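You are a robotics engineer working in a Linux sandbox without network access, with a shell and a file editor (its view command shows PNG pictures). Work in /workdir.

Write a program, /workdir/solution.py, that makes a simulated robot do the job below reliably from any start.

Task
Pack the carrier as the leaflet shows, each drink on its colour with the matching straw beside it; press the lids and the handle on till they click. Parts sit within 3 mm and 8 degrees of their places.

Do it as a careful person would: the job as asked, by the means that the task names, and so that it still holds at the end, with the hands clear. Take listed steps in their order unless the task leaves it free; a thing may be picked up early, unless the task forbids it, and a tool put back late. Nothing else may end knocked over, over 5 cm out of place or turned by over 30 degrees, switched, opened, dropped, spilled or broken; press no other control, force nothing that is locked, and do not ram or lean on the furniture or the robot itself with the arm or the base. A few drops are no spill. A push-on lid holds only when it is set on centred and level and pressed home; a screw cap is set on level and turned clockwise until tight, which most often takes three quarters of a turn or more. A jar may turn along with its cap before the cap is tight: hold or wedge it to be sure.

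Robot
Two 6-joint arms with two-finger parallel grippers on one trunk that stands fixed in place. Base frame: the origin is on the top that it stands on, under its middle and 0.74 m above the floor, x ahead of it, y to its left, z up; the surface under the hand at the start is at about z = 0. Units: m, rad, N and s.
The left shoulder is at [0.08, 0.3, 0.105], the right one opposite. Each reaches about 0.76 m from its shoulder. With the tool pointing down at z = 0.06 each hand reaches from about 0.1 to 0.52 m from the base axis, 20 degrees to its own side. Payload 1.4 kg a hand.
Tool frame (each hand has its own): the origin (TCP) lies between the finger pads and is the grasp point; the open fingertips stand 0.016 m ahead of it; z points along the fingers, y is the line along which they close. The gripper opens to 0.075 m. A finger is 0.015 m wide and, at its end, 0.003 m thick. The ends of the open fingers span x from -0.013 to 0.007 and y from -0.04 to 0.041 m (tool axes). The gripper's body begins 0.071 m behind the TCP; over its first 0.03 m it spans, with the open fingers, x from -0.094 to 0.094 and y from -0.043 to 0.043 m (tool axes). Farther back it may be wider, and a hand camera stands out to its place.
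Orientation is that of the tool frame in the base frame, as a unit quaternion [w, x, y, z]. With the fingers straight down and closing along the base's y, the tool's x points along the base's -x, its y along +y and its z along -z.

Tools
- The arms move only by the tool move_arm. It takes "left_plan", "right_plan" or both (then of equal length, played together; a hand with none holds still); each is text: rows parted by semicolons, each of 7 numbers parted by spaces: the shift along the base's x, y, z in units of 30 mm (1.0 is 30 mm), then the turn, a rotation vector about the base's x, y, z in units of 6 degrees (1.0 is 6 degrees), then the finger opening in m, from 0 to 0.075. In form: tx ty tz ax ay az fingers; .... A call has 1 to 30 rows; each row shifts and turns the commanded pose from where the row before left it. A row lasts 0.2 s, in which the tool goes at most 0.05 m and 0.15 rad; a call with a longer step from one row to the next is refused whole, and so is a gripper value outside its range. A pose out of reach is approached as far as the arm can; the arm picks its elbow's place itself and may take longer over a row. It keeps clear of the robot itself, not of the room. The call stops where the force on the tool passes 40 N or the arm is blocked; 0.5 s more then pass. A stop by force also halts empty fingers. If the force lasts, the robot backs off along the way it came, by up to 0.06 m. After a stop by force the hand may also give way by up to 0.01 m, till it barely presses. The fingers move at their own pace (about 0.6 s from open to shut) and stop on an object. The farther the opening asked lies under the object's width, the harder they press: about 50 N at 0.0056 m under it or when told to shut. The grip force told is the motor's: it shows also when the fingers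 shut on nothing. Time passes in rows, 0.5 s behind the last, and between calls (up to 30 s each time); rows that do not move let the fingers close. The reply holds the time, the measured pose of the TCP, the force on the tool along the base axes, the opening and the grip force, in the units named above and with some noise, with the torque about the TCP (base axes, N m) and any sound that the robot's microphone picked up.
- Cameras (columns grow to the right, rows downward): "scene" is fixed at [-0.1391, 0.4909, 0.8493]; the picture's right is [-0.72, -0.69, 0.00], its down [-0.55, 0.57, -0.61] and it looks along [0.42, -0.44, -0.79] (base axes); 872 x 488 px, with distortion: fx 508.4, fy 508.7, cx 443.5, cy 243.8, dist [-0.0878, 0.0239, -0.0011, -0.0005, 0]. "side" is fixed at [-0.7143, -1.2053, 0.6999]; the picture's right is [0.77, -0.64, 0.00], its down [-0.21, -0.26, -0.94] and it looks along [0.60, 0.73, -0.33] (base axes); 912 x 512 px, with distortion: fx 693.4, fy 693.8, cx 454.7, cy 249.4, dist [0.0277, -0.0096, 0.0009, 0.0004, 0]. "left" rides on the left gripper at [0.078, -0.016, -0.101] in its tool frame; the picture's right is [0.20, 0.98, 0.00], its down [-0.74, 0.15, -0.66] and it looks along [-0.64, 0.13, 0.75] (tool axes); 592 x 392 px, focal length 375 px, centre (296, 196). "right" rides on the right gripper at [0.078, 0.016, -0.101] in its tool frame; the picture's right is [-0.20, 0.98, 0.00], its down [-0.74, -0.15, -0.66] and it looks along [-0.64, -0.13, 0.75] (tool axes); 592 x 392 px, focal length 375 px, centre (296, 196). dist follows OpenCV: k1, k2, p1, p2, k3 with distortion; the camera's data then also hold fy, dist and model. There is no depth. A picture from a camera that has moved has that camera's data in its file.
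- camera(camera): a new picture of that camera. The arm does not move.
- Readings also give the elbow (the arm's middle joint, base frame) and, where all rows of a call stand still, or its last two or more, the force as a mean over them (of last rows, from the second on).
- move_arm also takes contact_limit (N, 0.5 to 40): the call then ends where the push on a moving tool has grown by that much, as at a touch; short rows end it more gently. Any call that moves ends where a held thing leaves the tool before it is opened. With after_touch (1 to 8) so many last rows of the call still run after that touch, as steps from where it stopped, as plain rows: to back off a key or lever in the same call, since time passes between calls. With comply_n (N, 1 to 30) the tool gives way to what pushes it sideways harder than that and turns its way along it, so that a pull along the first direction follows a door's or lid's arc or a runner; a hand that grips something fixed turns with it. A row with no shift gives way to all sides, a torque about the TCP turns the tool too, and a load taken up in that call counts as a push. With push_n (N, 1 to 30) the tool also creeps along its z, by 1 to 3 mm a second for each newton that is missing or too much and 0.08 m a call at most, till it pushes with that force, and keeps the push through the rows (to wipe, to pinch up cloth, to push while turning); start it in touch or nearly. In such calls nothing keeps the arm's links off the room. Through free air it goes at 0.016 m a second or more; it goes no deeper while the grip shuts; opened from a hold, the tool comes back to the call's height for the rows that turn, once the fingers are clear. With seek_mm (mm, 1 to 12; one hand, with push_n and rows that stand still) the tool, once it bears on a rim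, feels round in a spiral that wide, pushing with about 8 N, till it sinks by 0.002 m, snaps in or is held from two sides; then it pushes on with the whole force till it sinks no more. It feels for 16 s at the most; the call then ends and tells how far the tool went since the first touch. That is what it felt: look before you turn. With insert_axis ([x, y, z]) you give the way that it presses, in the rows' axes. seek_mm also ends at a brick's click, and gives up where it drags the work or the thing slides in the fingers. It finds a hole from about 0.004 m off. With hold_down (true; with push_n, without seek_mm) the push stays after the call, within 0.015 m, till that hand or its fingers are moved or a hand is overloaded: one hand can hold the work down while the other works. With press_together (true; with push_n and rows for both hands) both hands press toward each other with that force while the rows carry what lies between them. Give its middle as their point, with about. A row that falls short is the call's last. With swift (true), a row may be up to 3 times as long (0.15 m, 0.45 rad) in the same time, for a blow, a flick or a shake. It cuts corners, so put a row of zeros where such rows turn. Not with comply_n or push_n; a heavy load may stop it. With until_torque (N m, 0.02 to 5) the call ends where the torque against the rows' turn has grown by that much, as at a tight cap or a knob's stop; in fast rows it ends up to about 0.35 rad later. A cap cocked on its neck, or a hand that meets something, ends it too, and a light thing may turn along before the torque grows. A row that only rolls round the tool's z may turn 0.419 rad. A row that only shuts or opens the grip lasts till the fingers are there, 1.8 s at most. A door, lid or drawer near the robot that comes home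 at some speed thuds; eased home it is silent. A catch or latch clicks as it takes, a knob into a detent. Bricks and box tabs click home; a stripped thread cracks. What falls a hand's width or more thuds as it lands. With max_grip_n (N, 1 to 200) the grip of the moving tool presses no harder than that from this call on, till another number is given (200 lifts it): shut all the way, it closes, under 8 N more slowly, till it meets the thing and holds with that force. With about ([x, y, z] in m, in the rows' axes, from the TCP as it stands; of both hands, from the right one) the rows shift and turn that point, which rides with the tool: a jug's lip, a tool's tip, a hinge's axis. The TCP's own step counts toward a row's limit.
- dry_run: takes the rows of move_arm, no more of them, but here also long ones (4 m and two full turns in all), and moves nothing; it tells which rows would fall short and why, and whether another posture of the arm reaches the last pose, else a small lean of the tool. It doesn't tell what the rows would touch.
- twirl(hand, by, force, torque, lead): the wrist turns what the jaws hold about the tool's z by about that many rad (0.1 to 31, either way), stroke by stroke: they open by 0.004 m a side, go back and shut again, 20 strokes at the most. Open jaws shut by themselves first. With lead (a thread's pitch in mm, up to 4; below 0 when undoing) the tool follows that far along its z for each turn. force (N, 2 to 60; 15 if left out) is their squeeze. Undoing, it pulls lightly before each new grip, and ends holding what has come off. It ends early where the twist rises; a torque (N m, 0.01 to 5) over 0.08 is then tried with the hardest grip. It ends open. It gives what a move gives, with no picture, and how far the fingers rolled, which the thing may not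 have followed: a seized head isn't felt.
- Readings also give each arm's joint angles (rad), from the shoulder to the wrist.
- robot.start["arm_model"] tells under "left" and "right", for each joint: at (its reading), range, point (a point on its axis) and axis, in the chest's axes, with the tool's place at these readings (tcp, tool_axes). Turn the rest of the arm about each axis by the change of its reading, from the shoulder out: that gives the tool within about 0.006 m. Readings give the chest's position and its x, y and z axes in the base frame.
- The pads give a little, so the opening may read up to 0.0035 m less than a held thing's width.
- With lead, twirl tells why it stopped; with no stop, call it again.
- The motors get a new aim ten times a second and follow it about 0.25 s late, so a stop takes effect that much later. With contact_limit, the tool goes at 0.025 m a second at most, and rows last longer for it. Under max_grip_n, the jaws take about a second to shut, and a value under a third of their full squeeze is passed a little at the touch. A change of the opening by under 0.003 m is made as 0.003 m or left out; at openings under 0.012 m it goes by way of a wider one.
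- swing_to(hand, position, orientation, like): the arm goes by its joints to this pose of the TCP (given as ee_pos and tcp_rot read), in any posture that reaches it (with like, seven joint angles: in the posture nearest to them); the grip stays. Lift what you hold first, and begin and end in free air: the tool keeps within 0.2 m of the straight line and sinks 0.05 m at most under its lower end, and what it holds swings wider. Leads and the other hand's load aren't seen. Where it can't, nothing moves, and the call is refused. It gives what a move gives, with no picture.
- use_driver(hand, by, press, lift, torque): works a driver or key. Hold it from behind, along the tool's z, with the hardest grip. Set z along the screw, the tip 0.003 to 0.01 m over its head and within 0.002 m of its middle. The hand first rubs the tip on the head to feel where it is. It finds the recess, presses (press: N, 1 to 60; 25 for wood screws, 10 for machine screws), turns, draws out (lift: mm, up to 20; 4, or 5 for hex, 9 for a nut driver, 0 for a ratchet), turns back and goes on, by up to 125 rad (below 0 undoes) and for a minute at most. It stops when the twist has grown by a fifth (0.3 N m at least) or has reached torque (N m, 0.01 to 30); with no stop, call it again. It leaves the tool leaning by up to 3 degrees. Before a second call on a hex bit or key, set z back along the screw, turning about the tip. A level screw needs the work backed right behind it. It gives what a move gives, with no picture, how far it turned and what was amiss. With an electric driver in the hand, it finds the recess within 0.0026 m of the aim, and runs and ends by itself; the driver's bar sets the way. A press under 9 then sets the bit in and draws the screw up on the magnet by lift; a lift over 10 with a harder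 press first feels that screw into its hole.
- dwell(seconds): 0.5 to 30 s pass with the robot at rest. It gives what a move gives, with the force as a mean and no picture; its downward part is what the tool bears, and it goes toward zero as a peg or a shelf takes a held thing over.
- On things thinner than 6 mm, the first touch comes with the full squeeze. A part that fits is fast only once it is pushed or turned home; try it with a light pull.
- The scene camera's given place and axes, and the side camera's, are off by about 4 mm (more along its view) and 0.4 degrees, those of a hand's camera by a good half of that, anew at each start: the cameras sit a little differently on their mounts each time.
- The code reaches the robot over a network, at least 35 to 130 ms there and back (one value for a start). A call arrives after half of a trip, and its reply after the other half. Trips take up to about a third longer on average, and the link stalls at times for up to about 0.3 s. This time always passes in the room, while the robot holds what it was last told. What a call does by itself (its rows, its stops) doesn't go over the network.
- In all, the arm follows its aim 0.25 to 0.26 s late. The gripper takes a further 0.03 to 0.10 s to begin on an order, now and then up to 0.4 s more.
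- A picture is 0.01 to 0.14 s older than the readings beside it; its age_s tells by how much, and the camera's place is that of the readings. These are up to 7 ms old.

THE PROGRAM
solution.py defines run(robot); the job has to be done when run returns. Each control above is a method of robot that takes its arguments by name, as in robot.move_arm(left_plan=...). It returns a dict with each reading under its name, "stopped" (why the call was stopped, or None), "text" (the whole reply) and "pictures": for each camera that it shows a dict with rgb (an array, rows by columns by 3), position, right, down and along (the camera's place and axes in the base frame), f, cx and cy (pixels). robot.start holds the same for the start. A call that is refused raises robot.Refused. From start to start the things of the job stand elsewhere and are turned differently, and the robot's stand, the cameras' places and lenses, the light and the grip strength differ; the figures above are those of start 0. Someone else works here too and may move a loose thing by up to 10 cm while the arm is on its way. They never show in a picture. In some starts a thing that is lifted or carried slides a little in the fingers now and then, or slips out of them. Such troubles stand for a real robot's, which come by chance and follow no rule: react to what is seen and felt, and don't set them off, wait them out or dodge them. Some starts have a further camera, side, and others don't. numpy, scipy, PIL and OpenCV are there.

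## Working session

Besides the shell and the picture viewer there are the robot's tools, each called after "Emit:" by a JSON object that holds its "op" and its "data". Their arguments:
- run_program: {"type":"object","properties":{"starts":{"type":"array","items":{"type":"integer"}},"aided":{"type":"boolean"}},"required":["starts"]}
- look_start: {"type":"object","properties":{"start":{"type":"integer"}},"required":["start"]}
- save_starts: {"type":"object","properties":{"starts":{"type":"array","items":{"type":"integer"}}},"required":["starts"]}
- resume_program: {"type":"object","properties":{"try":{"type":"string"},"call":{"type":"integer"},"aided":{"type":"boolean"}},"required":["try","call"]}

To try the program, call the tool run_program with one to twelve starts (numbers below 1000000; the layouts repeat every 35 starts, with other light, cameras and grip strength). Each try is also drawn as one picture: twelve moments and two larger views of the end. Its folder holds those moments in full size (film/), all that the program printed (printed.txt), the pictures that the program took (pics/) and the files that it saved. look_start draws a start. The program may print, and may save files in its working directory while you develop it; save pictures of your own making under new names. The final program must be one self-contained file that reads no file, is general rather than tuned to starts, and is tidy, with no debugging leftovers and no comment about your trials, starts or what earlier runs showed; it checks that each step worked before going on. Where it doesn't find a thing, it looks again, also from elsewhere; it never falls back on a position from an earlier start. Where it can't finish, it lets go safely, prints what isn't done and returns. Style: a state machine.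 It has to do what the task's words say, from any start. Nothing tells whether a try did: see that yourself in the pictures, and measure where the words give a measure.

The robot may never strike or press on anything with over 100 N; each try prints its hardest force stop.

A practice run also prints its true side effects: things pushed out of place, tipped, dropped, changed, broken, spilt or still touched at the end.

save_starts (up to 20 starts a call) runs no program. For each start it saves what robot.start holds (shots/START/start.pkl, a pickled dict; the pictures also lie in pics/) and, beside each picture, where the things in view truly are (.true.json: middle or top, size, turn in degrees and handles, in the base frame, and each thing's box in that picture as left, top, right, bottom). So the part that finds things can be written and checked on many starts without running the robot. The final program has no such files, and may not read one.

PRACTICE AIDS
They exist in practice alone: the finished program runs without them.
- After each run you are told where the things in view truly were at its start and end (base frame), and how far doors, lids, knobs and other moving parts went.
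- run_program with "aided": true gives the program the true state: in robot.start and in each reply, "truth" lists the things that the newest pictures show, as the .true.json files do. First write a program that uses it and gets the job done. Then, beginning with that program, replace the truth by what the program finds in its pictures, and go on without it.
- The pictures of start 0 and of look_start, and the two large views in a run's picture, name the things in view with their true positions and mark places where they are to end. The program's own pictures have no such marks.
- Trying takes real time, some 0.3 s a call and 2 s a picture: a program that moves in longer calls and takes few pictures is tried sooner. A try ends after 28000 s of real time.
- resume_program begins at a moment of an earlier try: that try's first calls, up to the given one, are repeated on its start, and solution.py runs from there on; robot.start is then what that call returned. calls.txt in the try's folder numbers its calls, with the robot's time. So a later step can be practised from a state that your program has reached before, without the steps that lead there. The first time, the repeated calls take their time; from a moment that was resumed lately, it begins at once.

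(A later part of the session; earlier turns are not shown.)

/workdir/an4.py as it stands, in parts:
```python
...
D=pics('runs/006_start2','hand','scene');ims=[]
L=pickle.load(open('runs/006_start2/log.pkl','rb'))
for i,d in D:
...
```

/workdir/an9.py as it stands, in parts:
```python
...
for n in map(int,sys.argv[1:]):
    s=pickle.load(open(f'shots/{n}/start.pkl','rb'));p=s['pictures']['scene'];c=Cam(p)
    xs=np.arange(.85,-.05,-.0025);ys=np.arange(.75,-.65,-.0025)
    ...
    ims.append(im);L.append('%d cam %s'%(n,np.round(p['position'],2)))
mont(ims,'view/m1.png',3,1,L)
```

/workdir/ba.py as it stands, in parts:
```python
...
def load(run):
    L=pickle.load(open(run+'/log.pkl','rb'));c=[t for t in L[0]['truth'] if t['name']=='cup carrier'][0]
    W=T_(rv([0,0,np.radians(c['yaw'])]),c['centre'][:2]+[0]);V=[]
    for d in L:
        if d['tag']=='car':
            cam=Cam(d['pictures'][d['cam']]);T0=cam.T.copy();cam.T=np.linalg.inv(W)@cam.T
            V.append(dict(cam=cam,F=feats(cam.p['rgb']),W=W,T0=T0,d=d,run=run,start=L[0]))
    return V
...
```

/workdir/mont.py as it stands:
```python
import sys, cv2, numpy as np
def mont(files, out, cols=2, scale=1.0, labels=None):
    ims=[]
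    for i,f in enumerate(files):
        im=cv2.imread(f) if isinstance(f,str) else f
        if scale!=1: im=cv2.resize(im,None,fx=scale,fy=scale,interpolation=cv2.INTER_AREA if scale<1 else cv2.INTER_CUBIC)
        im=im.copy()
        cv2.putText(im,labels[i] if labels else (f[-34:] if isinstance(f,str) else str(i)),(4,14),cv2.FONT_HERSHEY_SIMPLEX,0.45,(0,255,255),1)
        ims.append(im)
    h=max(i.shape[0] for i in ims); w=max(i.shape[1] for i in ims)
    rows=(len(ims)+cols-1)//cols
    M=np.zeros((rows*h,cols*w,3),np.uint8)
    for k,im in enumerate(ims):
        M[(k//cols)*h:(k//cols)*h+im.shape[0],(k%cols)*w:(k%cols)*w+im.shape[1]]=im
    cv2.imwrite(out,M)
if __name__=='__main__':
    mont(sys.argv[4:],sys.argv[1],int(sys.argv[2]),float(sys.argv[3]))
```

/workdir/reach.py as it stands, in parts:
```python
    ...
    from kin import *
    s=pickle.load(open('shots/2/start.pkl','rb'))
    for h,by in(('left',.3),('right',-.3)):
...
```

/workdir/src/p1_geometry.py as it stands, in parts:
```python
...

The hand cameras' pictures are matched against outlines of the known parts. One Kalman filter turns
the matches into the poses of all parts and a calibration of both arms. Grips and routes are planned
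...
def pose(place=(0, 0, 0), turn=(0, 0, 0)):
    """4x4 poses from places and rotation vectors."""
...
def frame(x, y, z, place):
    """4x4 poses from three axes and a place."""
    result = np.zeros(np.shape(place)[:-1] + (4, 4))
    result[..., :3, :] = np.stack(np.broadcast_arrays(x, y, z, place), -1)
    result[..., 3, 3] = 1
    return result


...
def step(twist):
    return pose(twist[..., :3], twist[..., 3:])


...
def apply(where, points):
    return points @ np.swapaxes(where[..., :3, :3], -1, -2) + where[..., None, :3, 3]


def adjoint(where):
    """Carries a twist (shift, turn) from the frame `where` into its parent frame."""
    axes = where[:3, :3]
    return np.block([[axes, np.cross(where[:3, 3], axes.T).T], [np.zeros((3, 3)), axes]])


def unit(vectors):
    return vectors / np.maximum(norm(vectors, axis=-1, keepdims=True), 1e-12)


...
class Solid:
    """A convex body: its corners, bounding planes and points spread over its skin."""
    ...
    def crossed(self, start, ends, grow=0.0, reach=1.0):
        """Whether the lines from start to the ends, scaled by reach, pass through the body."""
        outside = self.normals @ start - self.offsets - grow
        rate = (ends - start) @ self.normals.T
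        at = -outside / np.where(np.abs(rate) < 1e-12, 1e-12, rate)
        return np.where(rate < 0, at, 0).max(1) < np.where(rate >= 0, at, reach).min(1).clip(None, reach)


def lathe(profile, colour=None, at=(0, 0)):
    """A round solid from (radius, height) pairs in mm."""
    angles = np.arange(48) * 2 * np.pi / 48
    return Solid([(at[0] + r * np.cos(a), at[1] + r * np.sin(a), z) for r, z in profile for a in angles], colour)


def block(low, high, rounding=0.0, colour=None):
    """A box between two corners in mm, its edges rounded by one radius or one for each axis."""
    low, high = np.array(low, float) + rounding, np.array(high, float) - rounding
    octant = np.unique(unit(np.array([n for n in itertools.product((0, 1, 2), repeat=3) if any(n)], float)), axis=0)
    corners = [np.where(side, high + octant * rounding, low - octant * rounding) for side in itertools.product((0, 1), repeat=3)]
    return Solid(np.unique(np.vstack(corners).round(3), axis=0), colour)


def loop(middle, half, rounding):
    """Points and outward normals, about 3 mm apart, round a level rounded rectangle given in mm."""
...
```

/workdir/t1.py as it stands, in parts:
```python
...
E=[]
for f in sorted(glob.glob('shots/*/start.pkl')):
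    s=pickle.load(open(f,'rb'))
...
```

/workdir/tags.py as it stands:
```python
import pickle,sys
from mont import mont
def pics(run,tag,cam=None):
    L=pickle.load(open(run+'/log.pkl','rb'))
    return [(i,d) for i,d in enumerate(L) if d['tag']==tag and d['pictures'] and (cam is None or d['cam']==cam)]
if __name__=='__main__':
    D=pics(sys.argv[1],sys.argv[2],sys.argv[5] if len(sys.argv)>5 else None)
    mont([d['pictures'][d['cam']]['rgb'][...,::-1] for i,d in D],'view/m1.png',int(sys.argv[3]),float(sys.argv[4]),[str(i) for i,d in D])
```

```bash
cd /workdir/src && cat > p2_parts.py <<'EOF'
# ---------------------------------------------------------------- the hand and the parts (mm)

OPEN = 0.075
CAMERA_PLACE, CAMERA_ALONG = np.array([0.078, -0.0162, -0.101]), unit(np.array([-0.6427, 0.1332, 0.7544]))
FINGER_CUTS = [(16, 7, -4, 0, 2), (8, 7.5, -13, 0, 3), (-21, 7.5, -30, 0, 6.5), (-58, 7.5, -52, 0, 23), (-71, 7.5, -52, 4, 23)]


def camera_mount(side):
    mirror = [1, 1 if side == "left" else -1, 1]
    along = CAMERA_ALONG * mirror
    right = unit(np.cross(UP, along)) * -1
    return frame(right, np.cross(along, right), along, CAMERA_PLACE * mirror)


def finger(sign, cuts=FINGER_CUTS):
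    """Blade and root of one finger, from cuts (z, x near, x far, y inner, y outer)."""
    return [Solid([(x, sign * y, z) for z, *xs, inner, outer in part for x in xs for y in (inner, outer)], "grey")
            for part in (cuts[:3], cuts[2:])]


def palm(side):
    y = -16 if side == "left" else 16
    return [block((-94, -45, -103), (8, 45, -70)), lathe([(33, -100), (33, -185)], at=(-44, 0)),
            block((0, y - 10, -112), (70, y + 10, -92)), block((62, y - 15, -117), (94, y + 15, -85))]


FINGERS = {sign: finger(sign) for sign in (-1, 1)}
PALMS = {side: palm(side) for side in JOINT_SIGN}

COLOURS = {"green": (1, 1), "blue": (1, -1), "yellow": (-1, -1), "pink": (-1, 1)}
FLOOR, TRAY = 7.7, 3.0
WELLS = {colour: (61 * x, 43 * y) for colour, (x, y) in COLOURS.items()}
SOCKETS = {colour: (111 * x, 66 * y) for colour, (x, y) in COLOURS.items()}
RIMS = ([((*at, 26.7), (26.7, 26.7), 26.7) for at in WELLS.values()] + [((*at, 43), (9.1, 9.1), 9.1) for at in SOCKETS.values()]
        + [((107, 0, 22.6), (17.1, 17.1), 17.1), ((0, 0, 24.7), (14.1, 38.1), 5.5)] + [((0, y, 22.8), (9.95, 8.9), 5.2) for y in (-68, 68)])


def ring(middle, half, rounding):
    x, y, z = middle
    points = loop((x, y, 0), np.add(half, 1), rounding + 1)[0] / MM
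    return Solid(np.vstack([points, points + z * UP]))


@dataclass(eq=False)
class Kind:
    """What a part looks like. Its frame has the origin under its middle and z up."""
    name: str
    solids: list
    round: bool = True
    stand: list = field(default_factory=list)
    rims: list = field(default_factory=list)
    marks: dict = field(default_factory=dict)


def drink(colour):
    return Kind("drink", [lathe([(21.5, 1), (26, 84)], colour), lathe([(21, 0), (21.5, 1), (25, 85)])])


def straw(colour):
    return Kind("straw", [lathe([(6, 0), (6, 150)], colour)], stand=[lathe([(9.5, 0), (9.5, 31)])])


LID = Kind("lid", [lathe([(30, 0), (30, 6)], "white"), lathe([(18, 6), (18, 22)], "white")])
BOTTLE = Kind("bottle", [lathe([(14, 0), (14, 50), (8, 60)], "brown"), lathe([(9, 60), (9, 72)], "white")])
PACK = Kind("ice pack", [block((-11, -35, 0), (11, 35, 70), 4, "blue")], round=False)
HANDLE = Kind("handle", [block((-9, -75, 128), (9, 75, 142), 4, "orange")]
              + [block((-7, y - 6, 0), (7, y + 6, 132), (3, 3, 0), "orange") for y in (-68, 68)], round=False,
              stand=[block((-11, y - 10, 0), (11, y + 10, 13)) for y in (-68, 68)])
CARRIER = Kind("carrier", [block((-131, -86, 0), (131, 86, 18.2), (13, 13, 0), "teal")] + [ring(*rim) for rim in RIMS], round=False,
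               rims=[loop(*rim) for rim in RIMS], marks={colour: loop((*at, FLOOR), (10, 10), 10)[0] for colour, at in WELLS.items()})


EOF
cat > p3_vision.py <<'EOF'
# ---------------------------------------------------------------- matching outlines in a picture

# hue range in degrees, least saturation, least brightness relative to the picture's greys
SHADES = {"teal": (165, 200, 0.22, 0.15), "green": (90, 155, 0.22, 0.25), "blue": (198, 235, 0.25, 0.3),
          "pink": (295, 342, 0.17, 0.62), "yellow": (39, 66, 0.28, 0.5), "orange": (20, 46, 0.33, 0.4), "brown": (8, 36, 0.5, 0.2)}
PROFILE_STEP = 0.5


def ramp(value, edge, width):
    return np.clip((value - edge) / width + 0.5, 0, 1)


class View:
    """A hand camera's picture with its colour cast taken out."""

    def __init__(self, picture):
        rgb = np.asarray(picture["rgb"], np.float32)
        self.focal = picture["f"]
        self.centre = np.array([picture["cx"], picture["cy"]]) - 0.5
        self.size = np.array(rgb.shape[1::-1])
        pixels = cv2.blur(rgb, (5, 5))[::4, ::4].reshape(-1, 3) + 1
        tint = pixels / pixels.mean(1, keepdims=True)
        cast = np.ones(3, np.float32)
        for tolerance in (0.25, 0.12, 0.08):
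            greys = (np.abs(tint / cast - 1).max(1) < tolerance) & (pixels.max(1) < 245)
            if greys.sum() > 200:
                cast = np.median(tint[greys], axis=0)
        self.rgb = rgb / cast
        self.level = np.clip(np.percentile(pixels[greys].mean(1), 75) if greys.any() else 140, 90, 170)
        self.hue, self.saturation, value = cv2.split(cv2.cvtColor(cv2.GaussianBlur(self.rgb, (0, 0), 0.8) / 255, cv2.COLOR_RGB2HSV))
        self.brightness = value * 255 / self.level
        self.masks = {}

    def mask(self, colour):
        """How well each pixel fits a colour, from 0 to 1."""
        if colour not in self.masks:
            if colour == "grey":
                fit = 1 - ramp(self.saturation, 0.3, 0.1)
            elif colour == "white":
                fit = (1 - ramp(self.saturation, 0.19, 0.08)) * ramp(self.brightness, 1.05, 0.25)
            else:
                low, high, saturation, brightness = SHADES[colour]
                fit = (ramp(self.hue, low, 8) * (1 - ramp(self.hue, high, 8)) * ramp(self.saturation, saturation, 0.1)
                       * ramp(self.brightness, brightness, 0.2))
            self.masks[colour] = fit.astype(np.float32)
        return self.masks[colour]

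    def project(self, points):
        return points[..., :2] / np.maximum(points[..., 2:], 0.005) * self.focal + self.centre

    def shows(self, points, border=3):
        pixels = self.project(points)
        return (points[..., 2] > 0.03) & ((pixels > border) & (pixels < self.size - 1 - border)).all(-1)

    @staticmethod
    def sample(image, pixels):
        pixels = pixels.astype(np.float32)
        return cv2.remap(image, pixels[..., 0], pixels[..., 1], cv2.INTER_LINEAR, borderMode=cv2.BORDER_REPLICATE)


def hidden(points, bodies, grow=1.5 * MM, reach=1.0, eye=np.zeros(3)):
    """Which points the bodies, given as (solid, pose), hide from the eye."""
    result = np.zeros(len(points), bool)
    ways = unit(points - eye)
    for solid, where in bodies:
        middle = where[:3, :3] @ solid.middle + where[:3, 3] - eye
        near = ~result & (middle @ middle - (ways @ middle).clip(0) ** 2 < (solid.radius + abs(grow)) ** 2)
        if near.any():
            axes, origin = where[:3, :3], where[:3, 3]
            result[near] = solid.crossed((eye - origin) @ axes, (points[near] - origin) @ axes, grow, reach)
    return result


def silhouette(view, solid, where):
    """Points about 4 pixels apart on a solid's outline, and the outward normals in the picture."""
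    corners = apply(where, solid.corners)
    if corners[:, 2].min() < 0.01:
        return np.zeros((0, 3)), np.zeros((0, 2))
    pixels = view.project(corners)
    order = cv2.convexHull(pixels.astype(np.float32), returnPoints=False)[:, 0]
    order = np.r_[order, order[0]]
    sides = np.diff(pixels[order], axis=0)
    run = np.r_[0, norm(sides, axis=1).cumsum()]
    at = np.arange(2, run[-1], 4.0)
    depths = 1 / np.interp(at, run, 1 / corners[order, 2])
    rays = np.stack([np.interp(at, run, c) for c in (corners[order] / corners[order, 2:]).T], 1)
    return rays * depths[:, None], unit(sides)[np.searchsorted(run, at) - 1] @ [[0, -1], [1, 0]]


@dataclass
class Outline:
    """The visible edge points of a part in the camera's frame; the colour "" marks a bright rim."""
    points: np.ndarray
    normals: np.ndarray
    colours: np.ndarray


def outline(view, solids, rims, where, others):
    parts = []
    for solid in solids:
        if solid.colour:
            points, normals = silhouette(view, solid, where)
            alike = [(s, where) for s in solids if s is not solid and s.colour == solid.colour]
            unlike = [(s, where) for s in solids if s.colour != solid.colour]
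            keep = ~hidden(points, alike, 0.5 * MM, 10.0) & ~hidden(points, unlike, 0.0)
            parts.append((points[keep], normals[keep], np.full(keep.sum(), solid.colour)))
    if rims:
        points, outward = (np.vstack(column) for column in zip(*rims))
        along = view.project(apply(where, points + np.cross(UP, outward) * 0.1 * MM))
        points = apply(where, points)
        keep = ~hidden(points, [(s, where) for s in solids], -0.8 * MM)
        parts.append((points[keep], (unit(along - view.project(points)) @ [[0, -1], [1, 0]])[keep], np.full(keep.sum(), "")))
    points, normals, colours = (np.concatenate(column) for column in zip(*parts))
    keep = view.shows(points)
    keep[keep] = ~hidden(points[keep], others)
    return Outline(points[keep], normals[keep], colours[keep])


def edge_profiles(view, edge, reach):
    """For each edge point, how much the picture looks like that edge at each offset along its normal."""
    offsets = np.arange(-reach - 4, reach + 4.1, PROFILE_STEP)
    line = view.project(edge.points)[:, None] + offsets[:, None] * edge.normals[:, None]
    across = edge.normals[:, None] @ [[0, 1], [-1, 0]]
    rgb = sum(view.sample(view.rgb, line + shift * across) for shift in (-1.3, 0, 1.3)) / 3
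    slope = norm(gaussian_filter1d(rgb, 1.4, axis=1, order=1), axis=2) / PROFILE_STEP / view.level
    result = np.zeros_like(slope)
    for colour in np.unique(edge.colours):
        rows = edge.colours == colour
        fit = view.sample(view.mask(colour or "teal"), line[rows])
        if colour:
            inside, outside = np.roll(maximum_filter1d(fit, 3, axis=1), 5, 1), np.roll(fit, -6, 1)
            weight = inside * (1 - (0 if colour == "grey" else 0.75) * outside)
            result[rows] = slope[rows] / (slope[rows] + 0.12) * gaussian_filter1d(maximum_filter1d(weight, 7, axis=1), 1, axis=1)
        else:
            crest = (-gaussian_filter1d(np.log(rgb[rows].mean(2) + 15), 2, axis=1, order=2)).clip(0)
            result[rows] = crest / (crest + 0.015) * maximum_filter1d(fit, 15, axis=1)
    result[~((line > 1) & (line < view.size - 2)).all(-1)] = 0
    return result[:, 8:-8]


def edge_rates(view, edge, where):
    """How many pixels each edge point moves along its normal for a twist of the part in its own frame."""
    points, normals = edge.points, edge.normals
    shift = np.c_[normals, -(normals * points[:, :2]).sum(1) / points[:, 2]] * view.focal / points[:, 2:]
    return np.c_[shift @ where[:3, :3], np.cross(points - where[:3, 3], shift) @ where[:3, :3]]


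def peaks(profiles, expected, window):
    """Offset and strength of the best edge near each expected offset."""
    reach = (profiles.shape[1] - 1) / 2 * PROFILE_STEP
    offsets = np.arange(profiles.shape[1]) * PROFILE_STEP - reach
    middle = profiles[:, 1:-1]
    tops = middle * (middle >= profiles[:, :-2]) * (middle > profiles[:, 2:])
    score = tops * np.exp(-0.5 * ((offsets[1:-1] - expected[:, None]) / window) ** 2)
    rows, best = np.arange(len(profiles)), score.argmax(1) + 1
    before, top, after = (profiles[rows, best + k] for k in (-1, 0, 1))
    shift = (0.5 * (before - after) / np.minimum(before - 2 * top + after, -1e-6)).clip(-0.5, 0.5)
    return offsets[best] + shift * PROFILE_STEP, tops[rows, best - 1]


def best_guess(profiles, rates, start):
    """Annealed random search for the deviation, in standard deviations, that puts most points on edges."""
    rows = np.arange(0, len(rates), len(rates) // 200 + 1)
    middle = profiles[:, 1:-1]
    tops = (middle * (middle >= profiles[:, :-2]) * (middle > profiles[:, 2:]))[rows]
    typical = norm(rates[rows], axis=1).mean()
    guesses = start[None] * 0
    for scale in (1.2, 0.5, 0.25, 0.12, 0.06):
        guesses = np.vstack([guesses, guesses[RANDOM.integers(len(guesses), size=900)] + scale * RANDOM.normal(size=(900, 6))])
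        blur = max(0.8, 0.15 * scale * typical) / PROFILE_STEP
        table = gaussian_filter1d(maximum_filter1d(tops, int(blur) * 2 + 1, axis=1), blur, axis=1)
        columns = np.rint((guesses - start) @ rates[rows].T / PROFILE_STEP + (tops.shape[1] - 1) / 2).astype(int)
        hits = table[np.arange(len(rows)), columns.clip(0, tops.shape[1] - 1)] * ((columns >= 0) & (columns < tops.shape[1]))
        score = hits.mean(1) * min(len(rates), 80) - 0.5 * (guesses ** 2).sum(1)
        guesses = guesses[np.argsort(-score)[:25]]
    return guesses[0]


@dataclass
class Match:
    """A part's pose in the camera's frame, and what the edges alone say about a twist from that pose."""
    where: np.ndarray
    information: np.ndarray
    pull: np.ndarray
    count: int
    support: float


def match(view, solids, rims, expected, covariance, others):
    """Fits a part's outline to the picture, starting from its expected pose. None if too little shows."""
    values, vectors = np.linalg.eigh(covariance)
    root = vectors * np.sqrt(values.clip(0))
    deviation = np.zeros(6)
    for stage in range(4):
        where = expected @ step(root @ deviation)
        edge = outline(view, solids, rims, where, others)
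        if len(edge.points) < 20:
            return None
        rates = edge_rates(view, edge, where)
        scaled = rates @ root
        unsure = np.percentile(norm(scaled, axis=1), 80)
        reach = int(np.clip((3 * unsure + 3, unsure + 3, 4, 4)[stage], 4, 60))
        profiles = edge_profiles(view, edge, reach)
        start = deviation
        if stage == 0 and unsure > 1:
            deviation = best_guess(profiles, scaled, start)
        design = np.c_[scaled, 0.35 * (edge.colours != "")]
        estimate = np.r_[deviation, 0]
        for window in ((5, 3), (4, 2.5), (2, 1.5), (1.5, 1.2))[stage]:
            offsets, strengths = peaks(profiles, design @ estimate - scaled @ start, window)
            for _ in range(3):
                misses = offsets - design @ estimate + scaled @ start
                weights = ramp(strengths, 0.3, 0.3) / (1 + (misses / (0.6 * window)) ** 2) ** 2
                weights /= max(0.36, 0.008 * weights.sum())
                normal = design.T @ (design * weights[:, None])
                estimate = np.linalg.solve(normal + np.eye(7), design.T @ (weights * (offsets + scaled @ start)))
        deviation = estimate[:6]
    design = np.c_[rates, design[:, 6]]
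    normal, pull = design.T @ (design * weights[:, None]), design.T @ (weights * offsets)
    blur_share = normal[:6, 6] / (normal[6, 6] + 1)
    return Match(where, normal[:6, :6] - np.outer(blur_share, normal[6, :6]), pull[:6] - blur_share * pull[6],
                 len(offsets), float(np.mean((strengths > 0.3) & (np.abs(misses) < 1.3))))


EOF
cd /workdir && cat > dev.py <<'EOF'
import glob,pickle,json,os
def source(upto=99):
    return ''.join(open(f).read() for f in sorted(glob.glob('/workdir/src/p[0-9]_*.py')) if int(os.path.basename(f)[1])<=upto)
EOF
cat > fitfinger.py <<'EOF'
from dev import *
exec(source(3));from mont import mont
np.set_printoptions(precision=2,suppress=True,linewidth=200)
V=[]
for f in sorted(glob.glob('shots/*/start.pkl')):
    s=pickle.load(open(f,'rb'))
    for h in('left','right'): V.append(dict(v=View(s['pictures'][h]),h=h,g=75,id=(f,h)))
L=pickle.load(open('runs/006_start2/log.pkl','rb'))
for d in L:
    if d['tag']=='fing' and d['pictures']:
        h=d['cam'];g=d['last'][h+'_opening']*1000
        if g>10:V.append(dict(v=View(d['pictures'][h]),h=h,g=g,id=('shots/2/start.pkl',h)))
p=V[0];print(camera_mount('left'),camera_mount('right'))
def solids(c,g): return [Solid(s.corners/MM+[0,sg*g/2,0],'grey') for sg in(-1,1) for s in finger(sg,c.reshape(-1,5))]
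class Lite:
    def __init__(s,c): s.corners=c
c=np.array(FINGER_CUTS,float).ravel();c0=c.copy()
sig=np.array([[.3,.3,4,.02,1],[4,.3,4,.02,1],[4,.5,5,.02,2],[4,1,5,.02,3],[1,1,3,1,3]]).ravel()
M={v['id']:np.zeros(6) for v in V}
def corners(c,g): return [np.array([(x,sg*(y+g/2),z) for z,*xs,a,b in part for x in xs for y in(a,b)])*MM for sg in(-1,1) for part in(c.reshape(-1,5)[:3],c.reshape(-1,5)[2:])]
def dist(view,C,T,uv,n):
    return ((view.project(apply(T,C))[None]*n[:,None]).sum(-1).max(1))-(uv*n).sum(1)
for it,win in enumerate([8,8,6,5,4,3,2,2,1.5,1.5]):
    SS={};ids=list(M);N=25+6*len(ids);A=np.zeros((N,N));b=np.zeros(N);R=[]
    for v in V:
        S=SS.get(v['g']) or SS.setdefault(v['g'],solids(c,v['g']));view=v['v'];X=camera_mount(v['h']);W=lambda m:inverse(X@step(m));m=M[v['id']];T=W(m)
        e=outline(view,S,[],T,[]);u=view.project(e.points);k=u[:,1]<335;e=Outline(e.points[k],e.normals[k],e.colours[k]);u=u[k];v['u']=u
        off,st=peaks(edge_profiles(view,e,14),np.zeros(len(u)),win);w=ramp(st,.45,.3)/(1+(off/(.6*win))**2)**2/25;R.append(off[w>.01])
        # barycentric tracking of each point on its hull edge
        def pts(c): return np.vstack(corners(c,v['g']))
        C=apply(T,pts(c));D=C[:,None]-C[None];own=(np.arange(48)[:,None]//12==np.arange(48)[None]//12)&(norm(D,axis=2)>1e-6);I,Jx=np.nonzero(own)
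        d=C[Jx]-C[I];t=(((e.points[:,None]-C[I])*d).sum(-1)/(d*d).sum(-1)).clip(0,1);err=norm(C[I]+t[...,None]*d-e.points[:,None],axis=2);j=err.argmin(1);t=t[np.arange(len(j)),j][:,None]
        f=lambda c,m:((view.project(apply(W(m),pts(c)[I[j]]*(1-t)+pts(c)[Jx[j]]*t))-u)*e.normals).sum(1)
        f0=f(c,m);J=np.array([(f(c+x*1e-3,m)-f0)/1e-3 for x in np.eye(25)]+[(f(c,m+x*1e-6)-f0)/1e-6 for x in np.eye(6)]).T
        ix=np.r_[:25,25+6*ids.index(v['id'])+np.arange(6)];A[np.ix_(ix,ix)]+=J.T@(J*w[:,None]);b[ix]+=J.T@(w*off)
    s=np.r_[sig,np.tile([.0012,.0012,.003,.004,.004,.004],len(ids))];x=np.r_[c-c0,np.concatenate([M[i] for i in ids])]
    dx=np.linalg.solve(A+np.diag(1/s**2),b-x/s**2);c=c+dx[:25]
    for i,k in enumerate(ids):M[k]=M[k]+dx[25+6*i:31+6*i]
    print(it,np.concatenate(R).std(),np.mean([len(r) for r in R]))
print(c.reshape(-1,5).round(1).tolist());m=np.array(list(M.values()))*1000;print(m.mean(0),m.std(0))
for n in(2,8,25):
    for h in('left','right'): print(n,h,adjoint(camera_mount(h))[:3,:3]@M[(f'shots/{n}/start.pkl',h)][:3]*1000,M[(f'shots/{n}/start.pkl',h)][3:]*1000)
ims=[]
for v in(V[0],V[5],V[71],V[73]):
    im=cv2.resize(v['v'].rgb[...,::-1].clip(0,255).astype(np.uint8),None,fx=1.5,fy=1.5)
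    for u in v['u']: cv2.circle(im,tuple(np.round((u+.5)*1.5-.5).astype(int)),1,(0,0,255),-1)
    ims.append(im)
mont(ims,'view/m1.png',2)
EOF
time python fitfinger.py
```

```text
[[ 0.2  -0.74 -0.64  0.08]
 [ 0.98  0.15  0.13 -0.02]
 [-0.   -0.66  0.75 -0.1 ]
 [ 0.    0.    0.    1.  ]] [[-0.2  -0.74 -0.64  0.08]
 [ 0.98 -0.15 -0.13  0.02]
 [-0.   -0.66  0.75 -0.1 ]
 [ 0.    0.    0.    1.  ]]
0 2.480897967681063 110.675
1 1.7839078396778092 171.4875
2 1.0707763727937034 183.7
3 0.8202755610260748 185.35
4 0.7118386173905299 182.7625
5 0.6242924589972714 177.4875
6 0.47988726009483623 160.525
7 0.4684579433219302 156.2
8 0.37390757304365657 141.325
9 0.3781318634574344 139.1625
[[15.7, 6.8, -3.6, 0.0, 1.9], [6.5, 7.5, -12.7, -0.0, 2.9], [-13.7, 7.3, -27.6, 0.0, 6.9], [-55.5, 7.2, -55.1, 0.0, 24.5], [-71.0, 7.5, -52.0, 4.0, 23.6]]
[ 0.19 -0.04  0.31  0.11  0.3   0.02] [0.94 0.87 2.25 0.85 1.4  0.8 ]
2 left [-3.63  0.91  3.2 ] [-0.39 -0.18  2.28]
2 right [ 0.61  0.07 -2.3 ] [-0.04  0.92  0.61]
8 left [ 2.04 -0.11 -1.01] [ 0.8   0.49 -0.4 ]
8 right [ 0.98  0.09 -1.27] [-0.21 -0.42 -0.13]
25 left [ 1.1   0.39 -0.55] [ 0.56  0.81 -0.69]
25 right [-1.4  -0.99 -0.3 ] [-1.18 -0.95  0.84]
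real	0m17.149s
user	0m16.168s
sys	0m0.987s
```

View /workdir/view/m1.png

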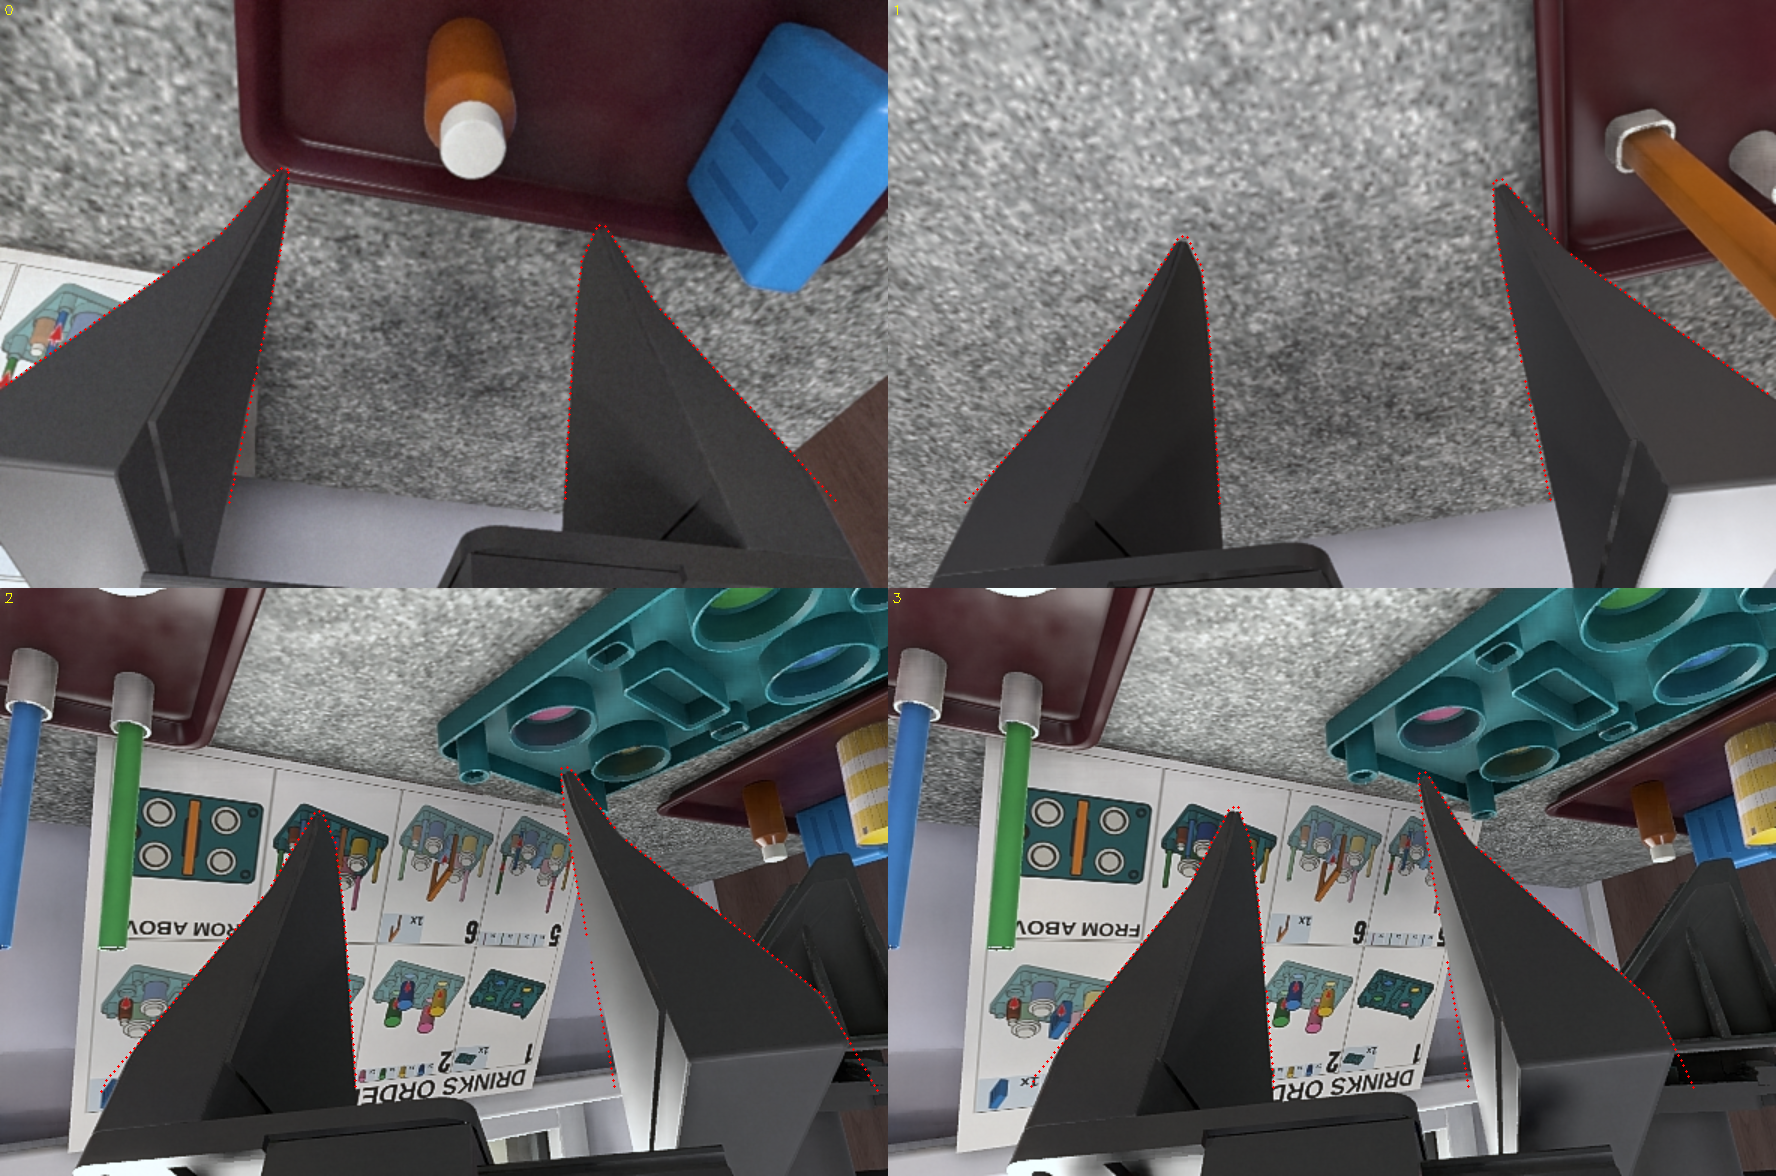

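```bash
cd /workdir && sed -i 's/sig=np.array(\[\[.3,.3,4,.02,1\],\[4,.3,4,.02,1\],\[4,.5,5,.02,2\],\[4,1,5,.02,3\],\[1,1,3,1,3\]\])/sig=np.array([[.5,.5,4,.02,1],[4,.5,4,.02,1],[4,.5,5,.5,2],[4,1,8,3,3],[1,1,8,3,3]])/; s/\*\*2)\*\*2\/25;R/**2)**2\/25*(1 if v["g"]==75 else 8);R/' fitfinger.py && sed -i 's/^FINGER_CUTS = .*/FINGER_CUTS = [(15.5, 6.8, -3.6, 0, 1.9), (6.5, 7.5, -12.7, 0, 2.9), (-13.7, 7.3, -26, 0, 6.9), (-55.5, 7.2, -48, 2, 24), (-71, 7.5, -48, 4, 24)]/' src/p2_parts.py && python fitfinger.py | tail -9
```

```text
9 0.32183108885293804 174.125
[[14.9, 6.4, -4.2, 0.0, 2.8], [2.2, 7.5, -15.9, -0.0, 2.9], [-12.7, 6.9, -29.2, 0.8, 7.4], [-55.1, 6.8, -66.2, 3.2, 25.2], [-71.0, 7.5, -47.0, 3.2, 24.8]]
[ 0.09 -0.08  0.02  0.12  0.15  0.19] [0.96 0.86 2.61 0.9  1.51 1.34]
2 left [-4.68  2.11  5.73] [-0.48 -1.35  8.74]
2 right [ 1.18  0.26 -2.79] [ 1.05  0.48 -1.72]
8 left [ 2.54 -0.28 -1.4 ] [ 0.84  0.42 -0.03]
8 right [ 1.8   0.4  -2.56] [-0.45  0.06  0.26]
25 left [ 1.54  0.23 -0.8 ] [ 0.73  0.83 -0.32]
25 right [-0.61 -0.71 -1.51] [-1.57 -0.54  1.3 ]
```

```bash
cd /workdir && python - <<'EOF'
import cv2
from tags import *
im=cv2.imread('view/m1.png');cv2.imwrite('view/m2.png',im[im.shape[0]//2+150:])
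D=dict(pics('runs/006_start2','rt')+pics('runs/006_start2','lt'))
def crop(i,x,y,w,h,s): d=D[i];return cv2.resize(d['pictures'][d['cam']]['rgb'][y:y+h,x:x+w,::-1],None,fx=s,fy=s,interpolation=cv2.INTER_CUBIC)
mont([crop(9,300,150,140,125,4),crop(15,230,140,140,125,4),crop(15,225,250,140,125,4),crop(11,200,200,140,125,4),crop(31,160,70,187,166,3),crop(33,180,35,140,125,4)],'view/m1.png',3)
EOF
```

```text
(no output)
```

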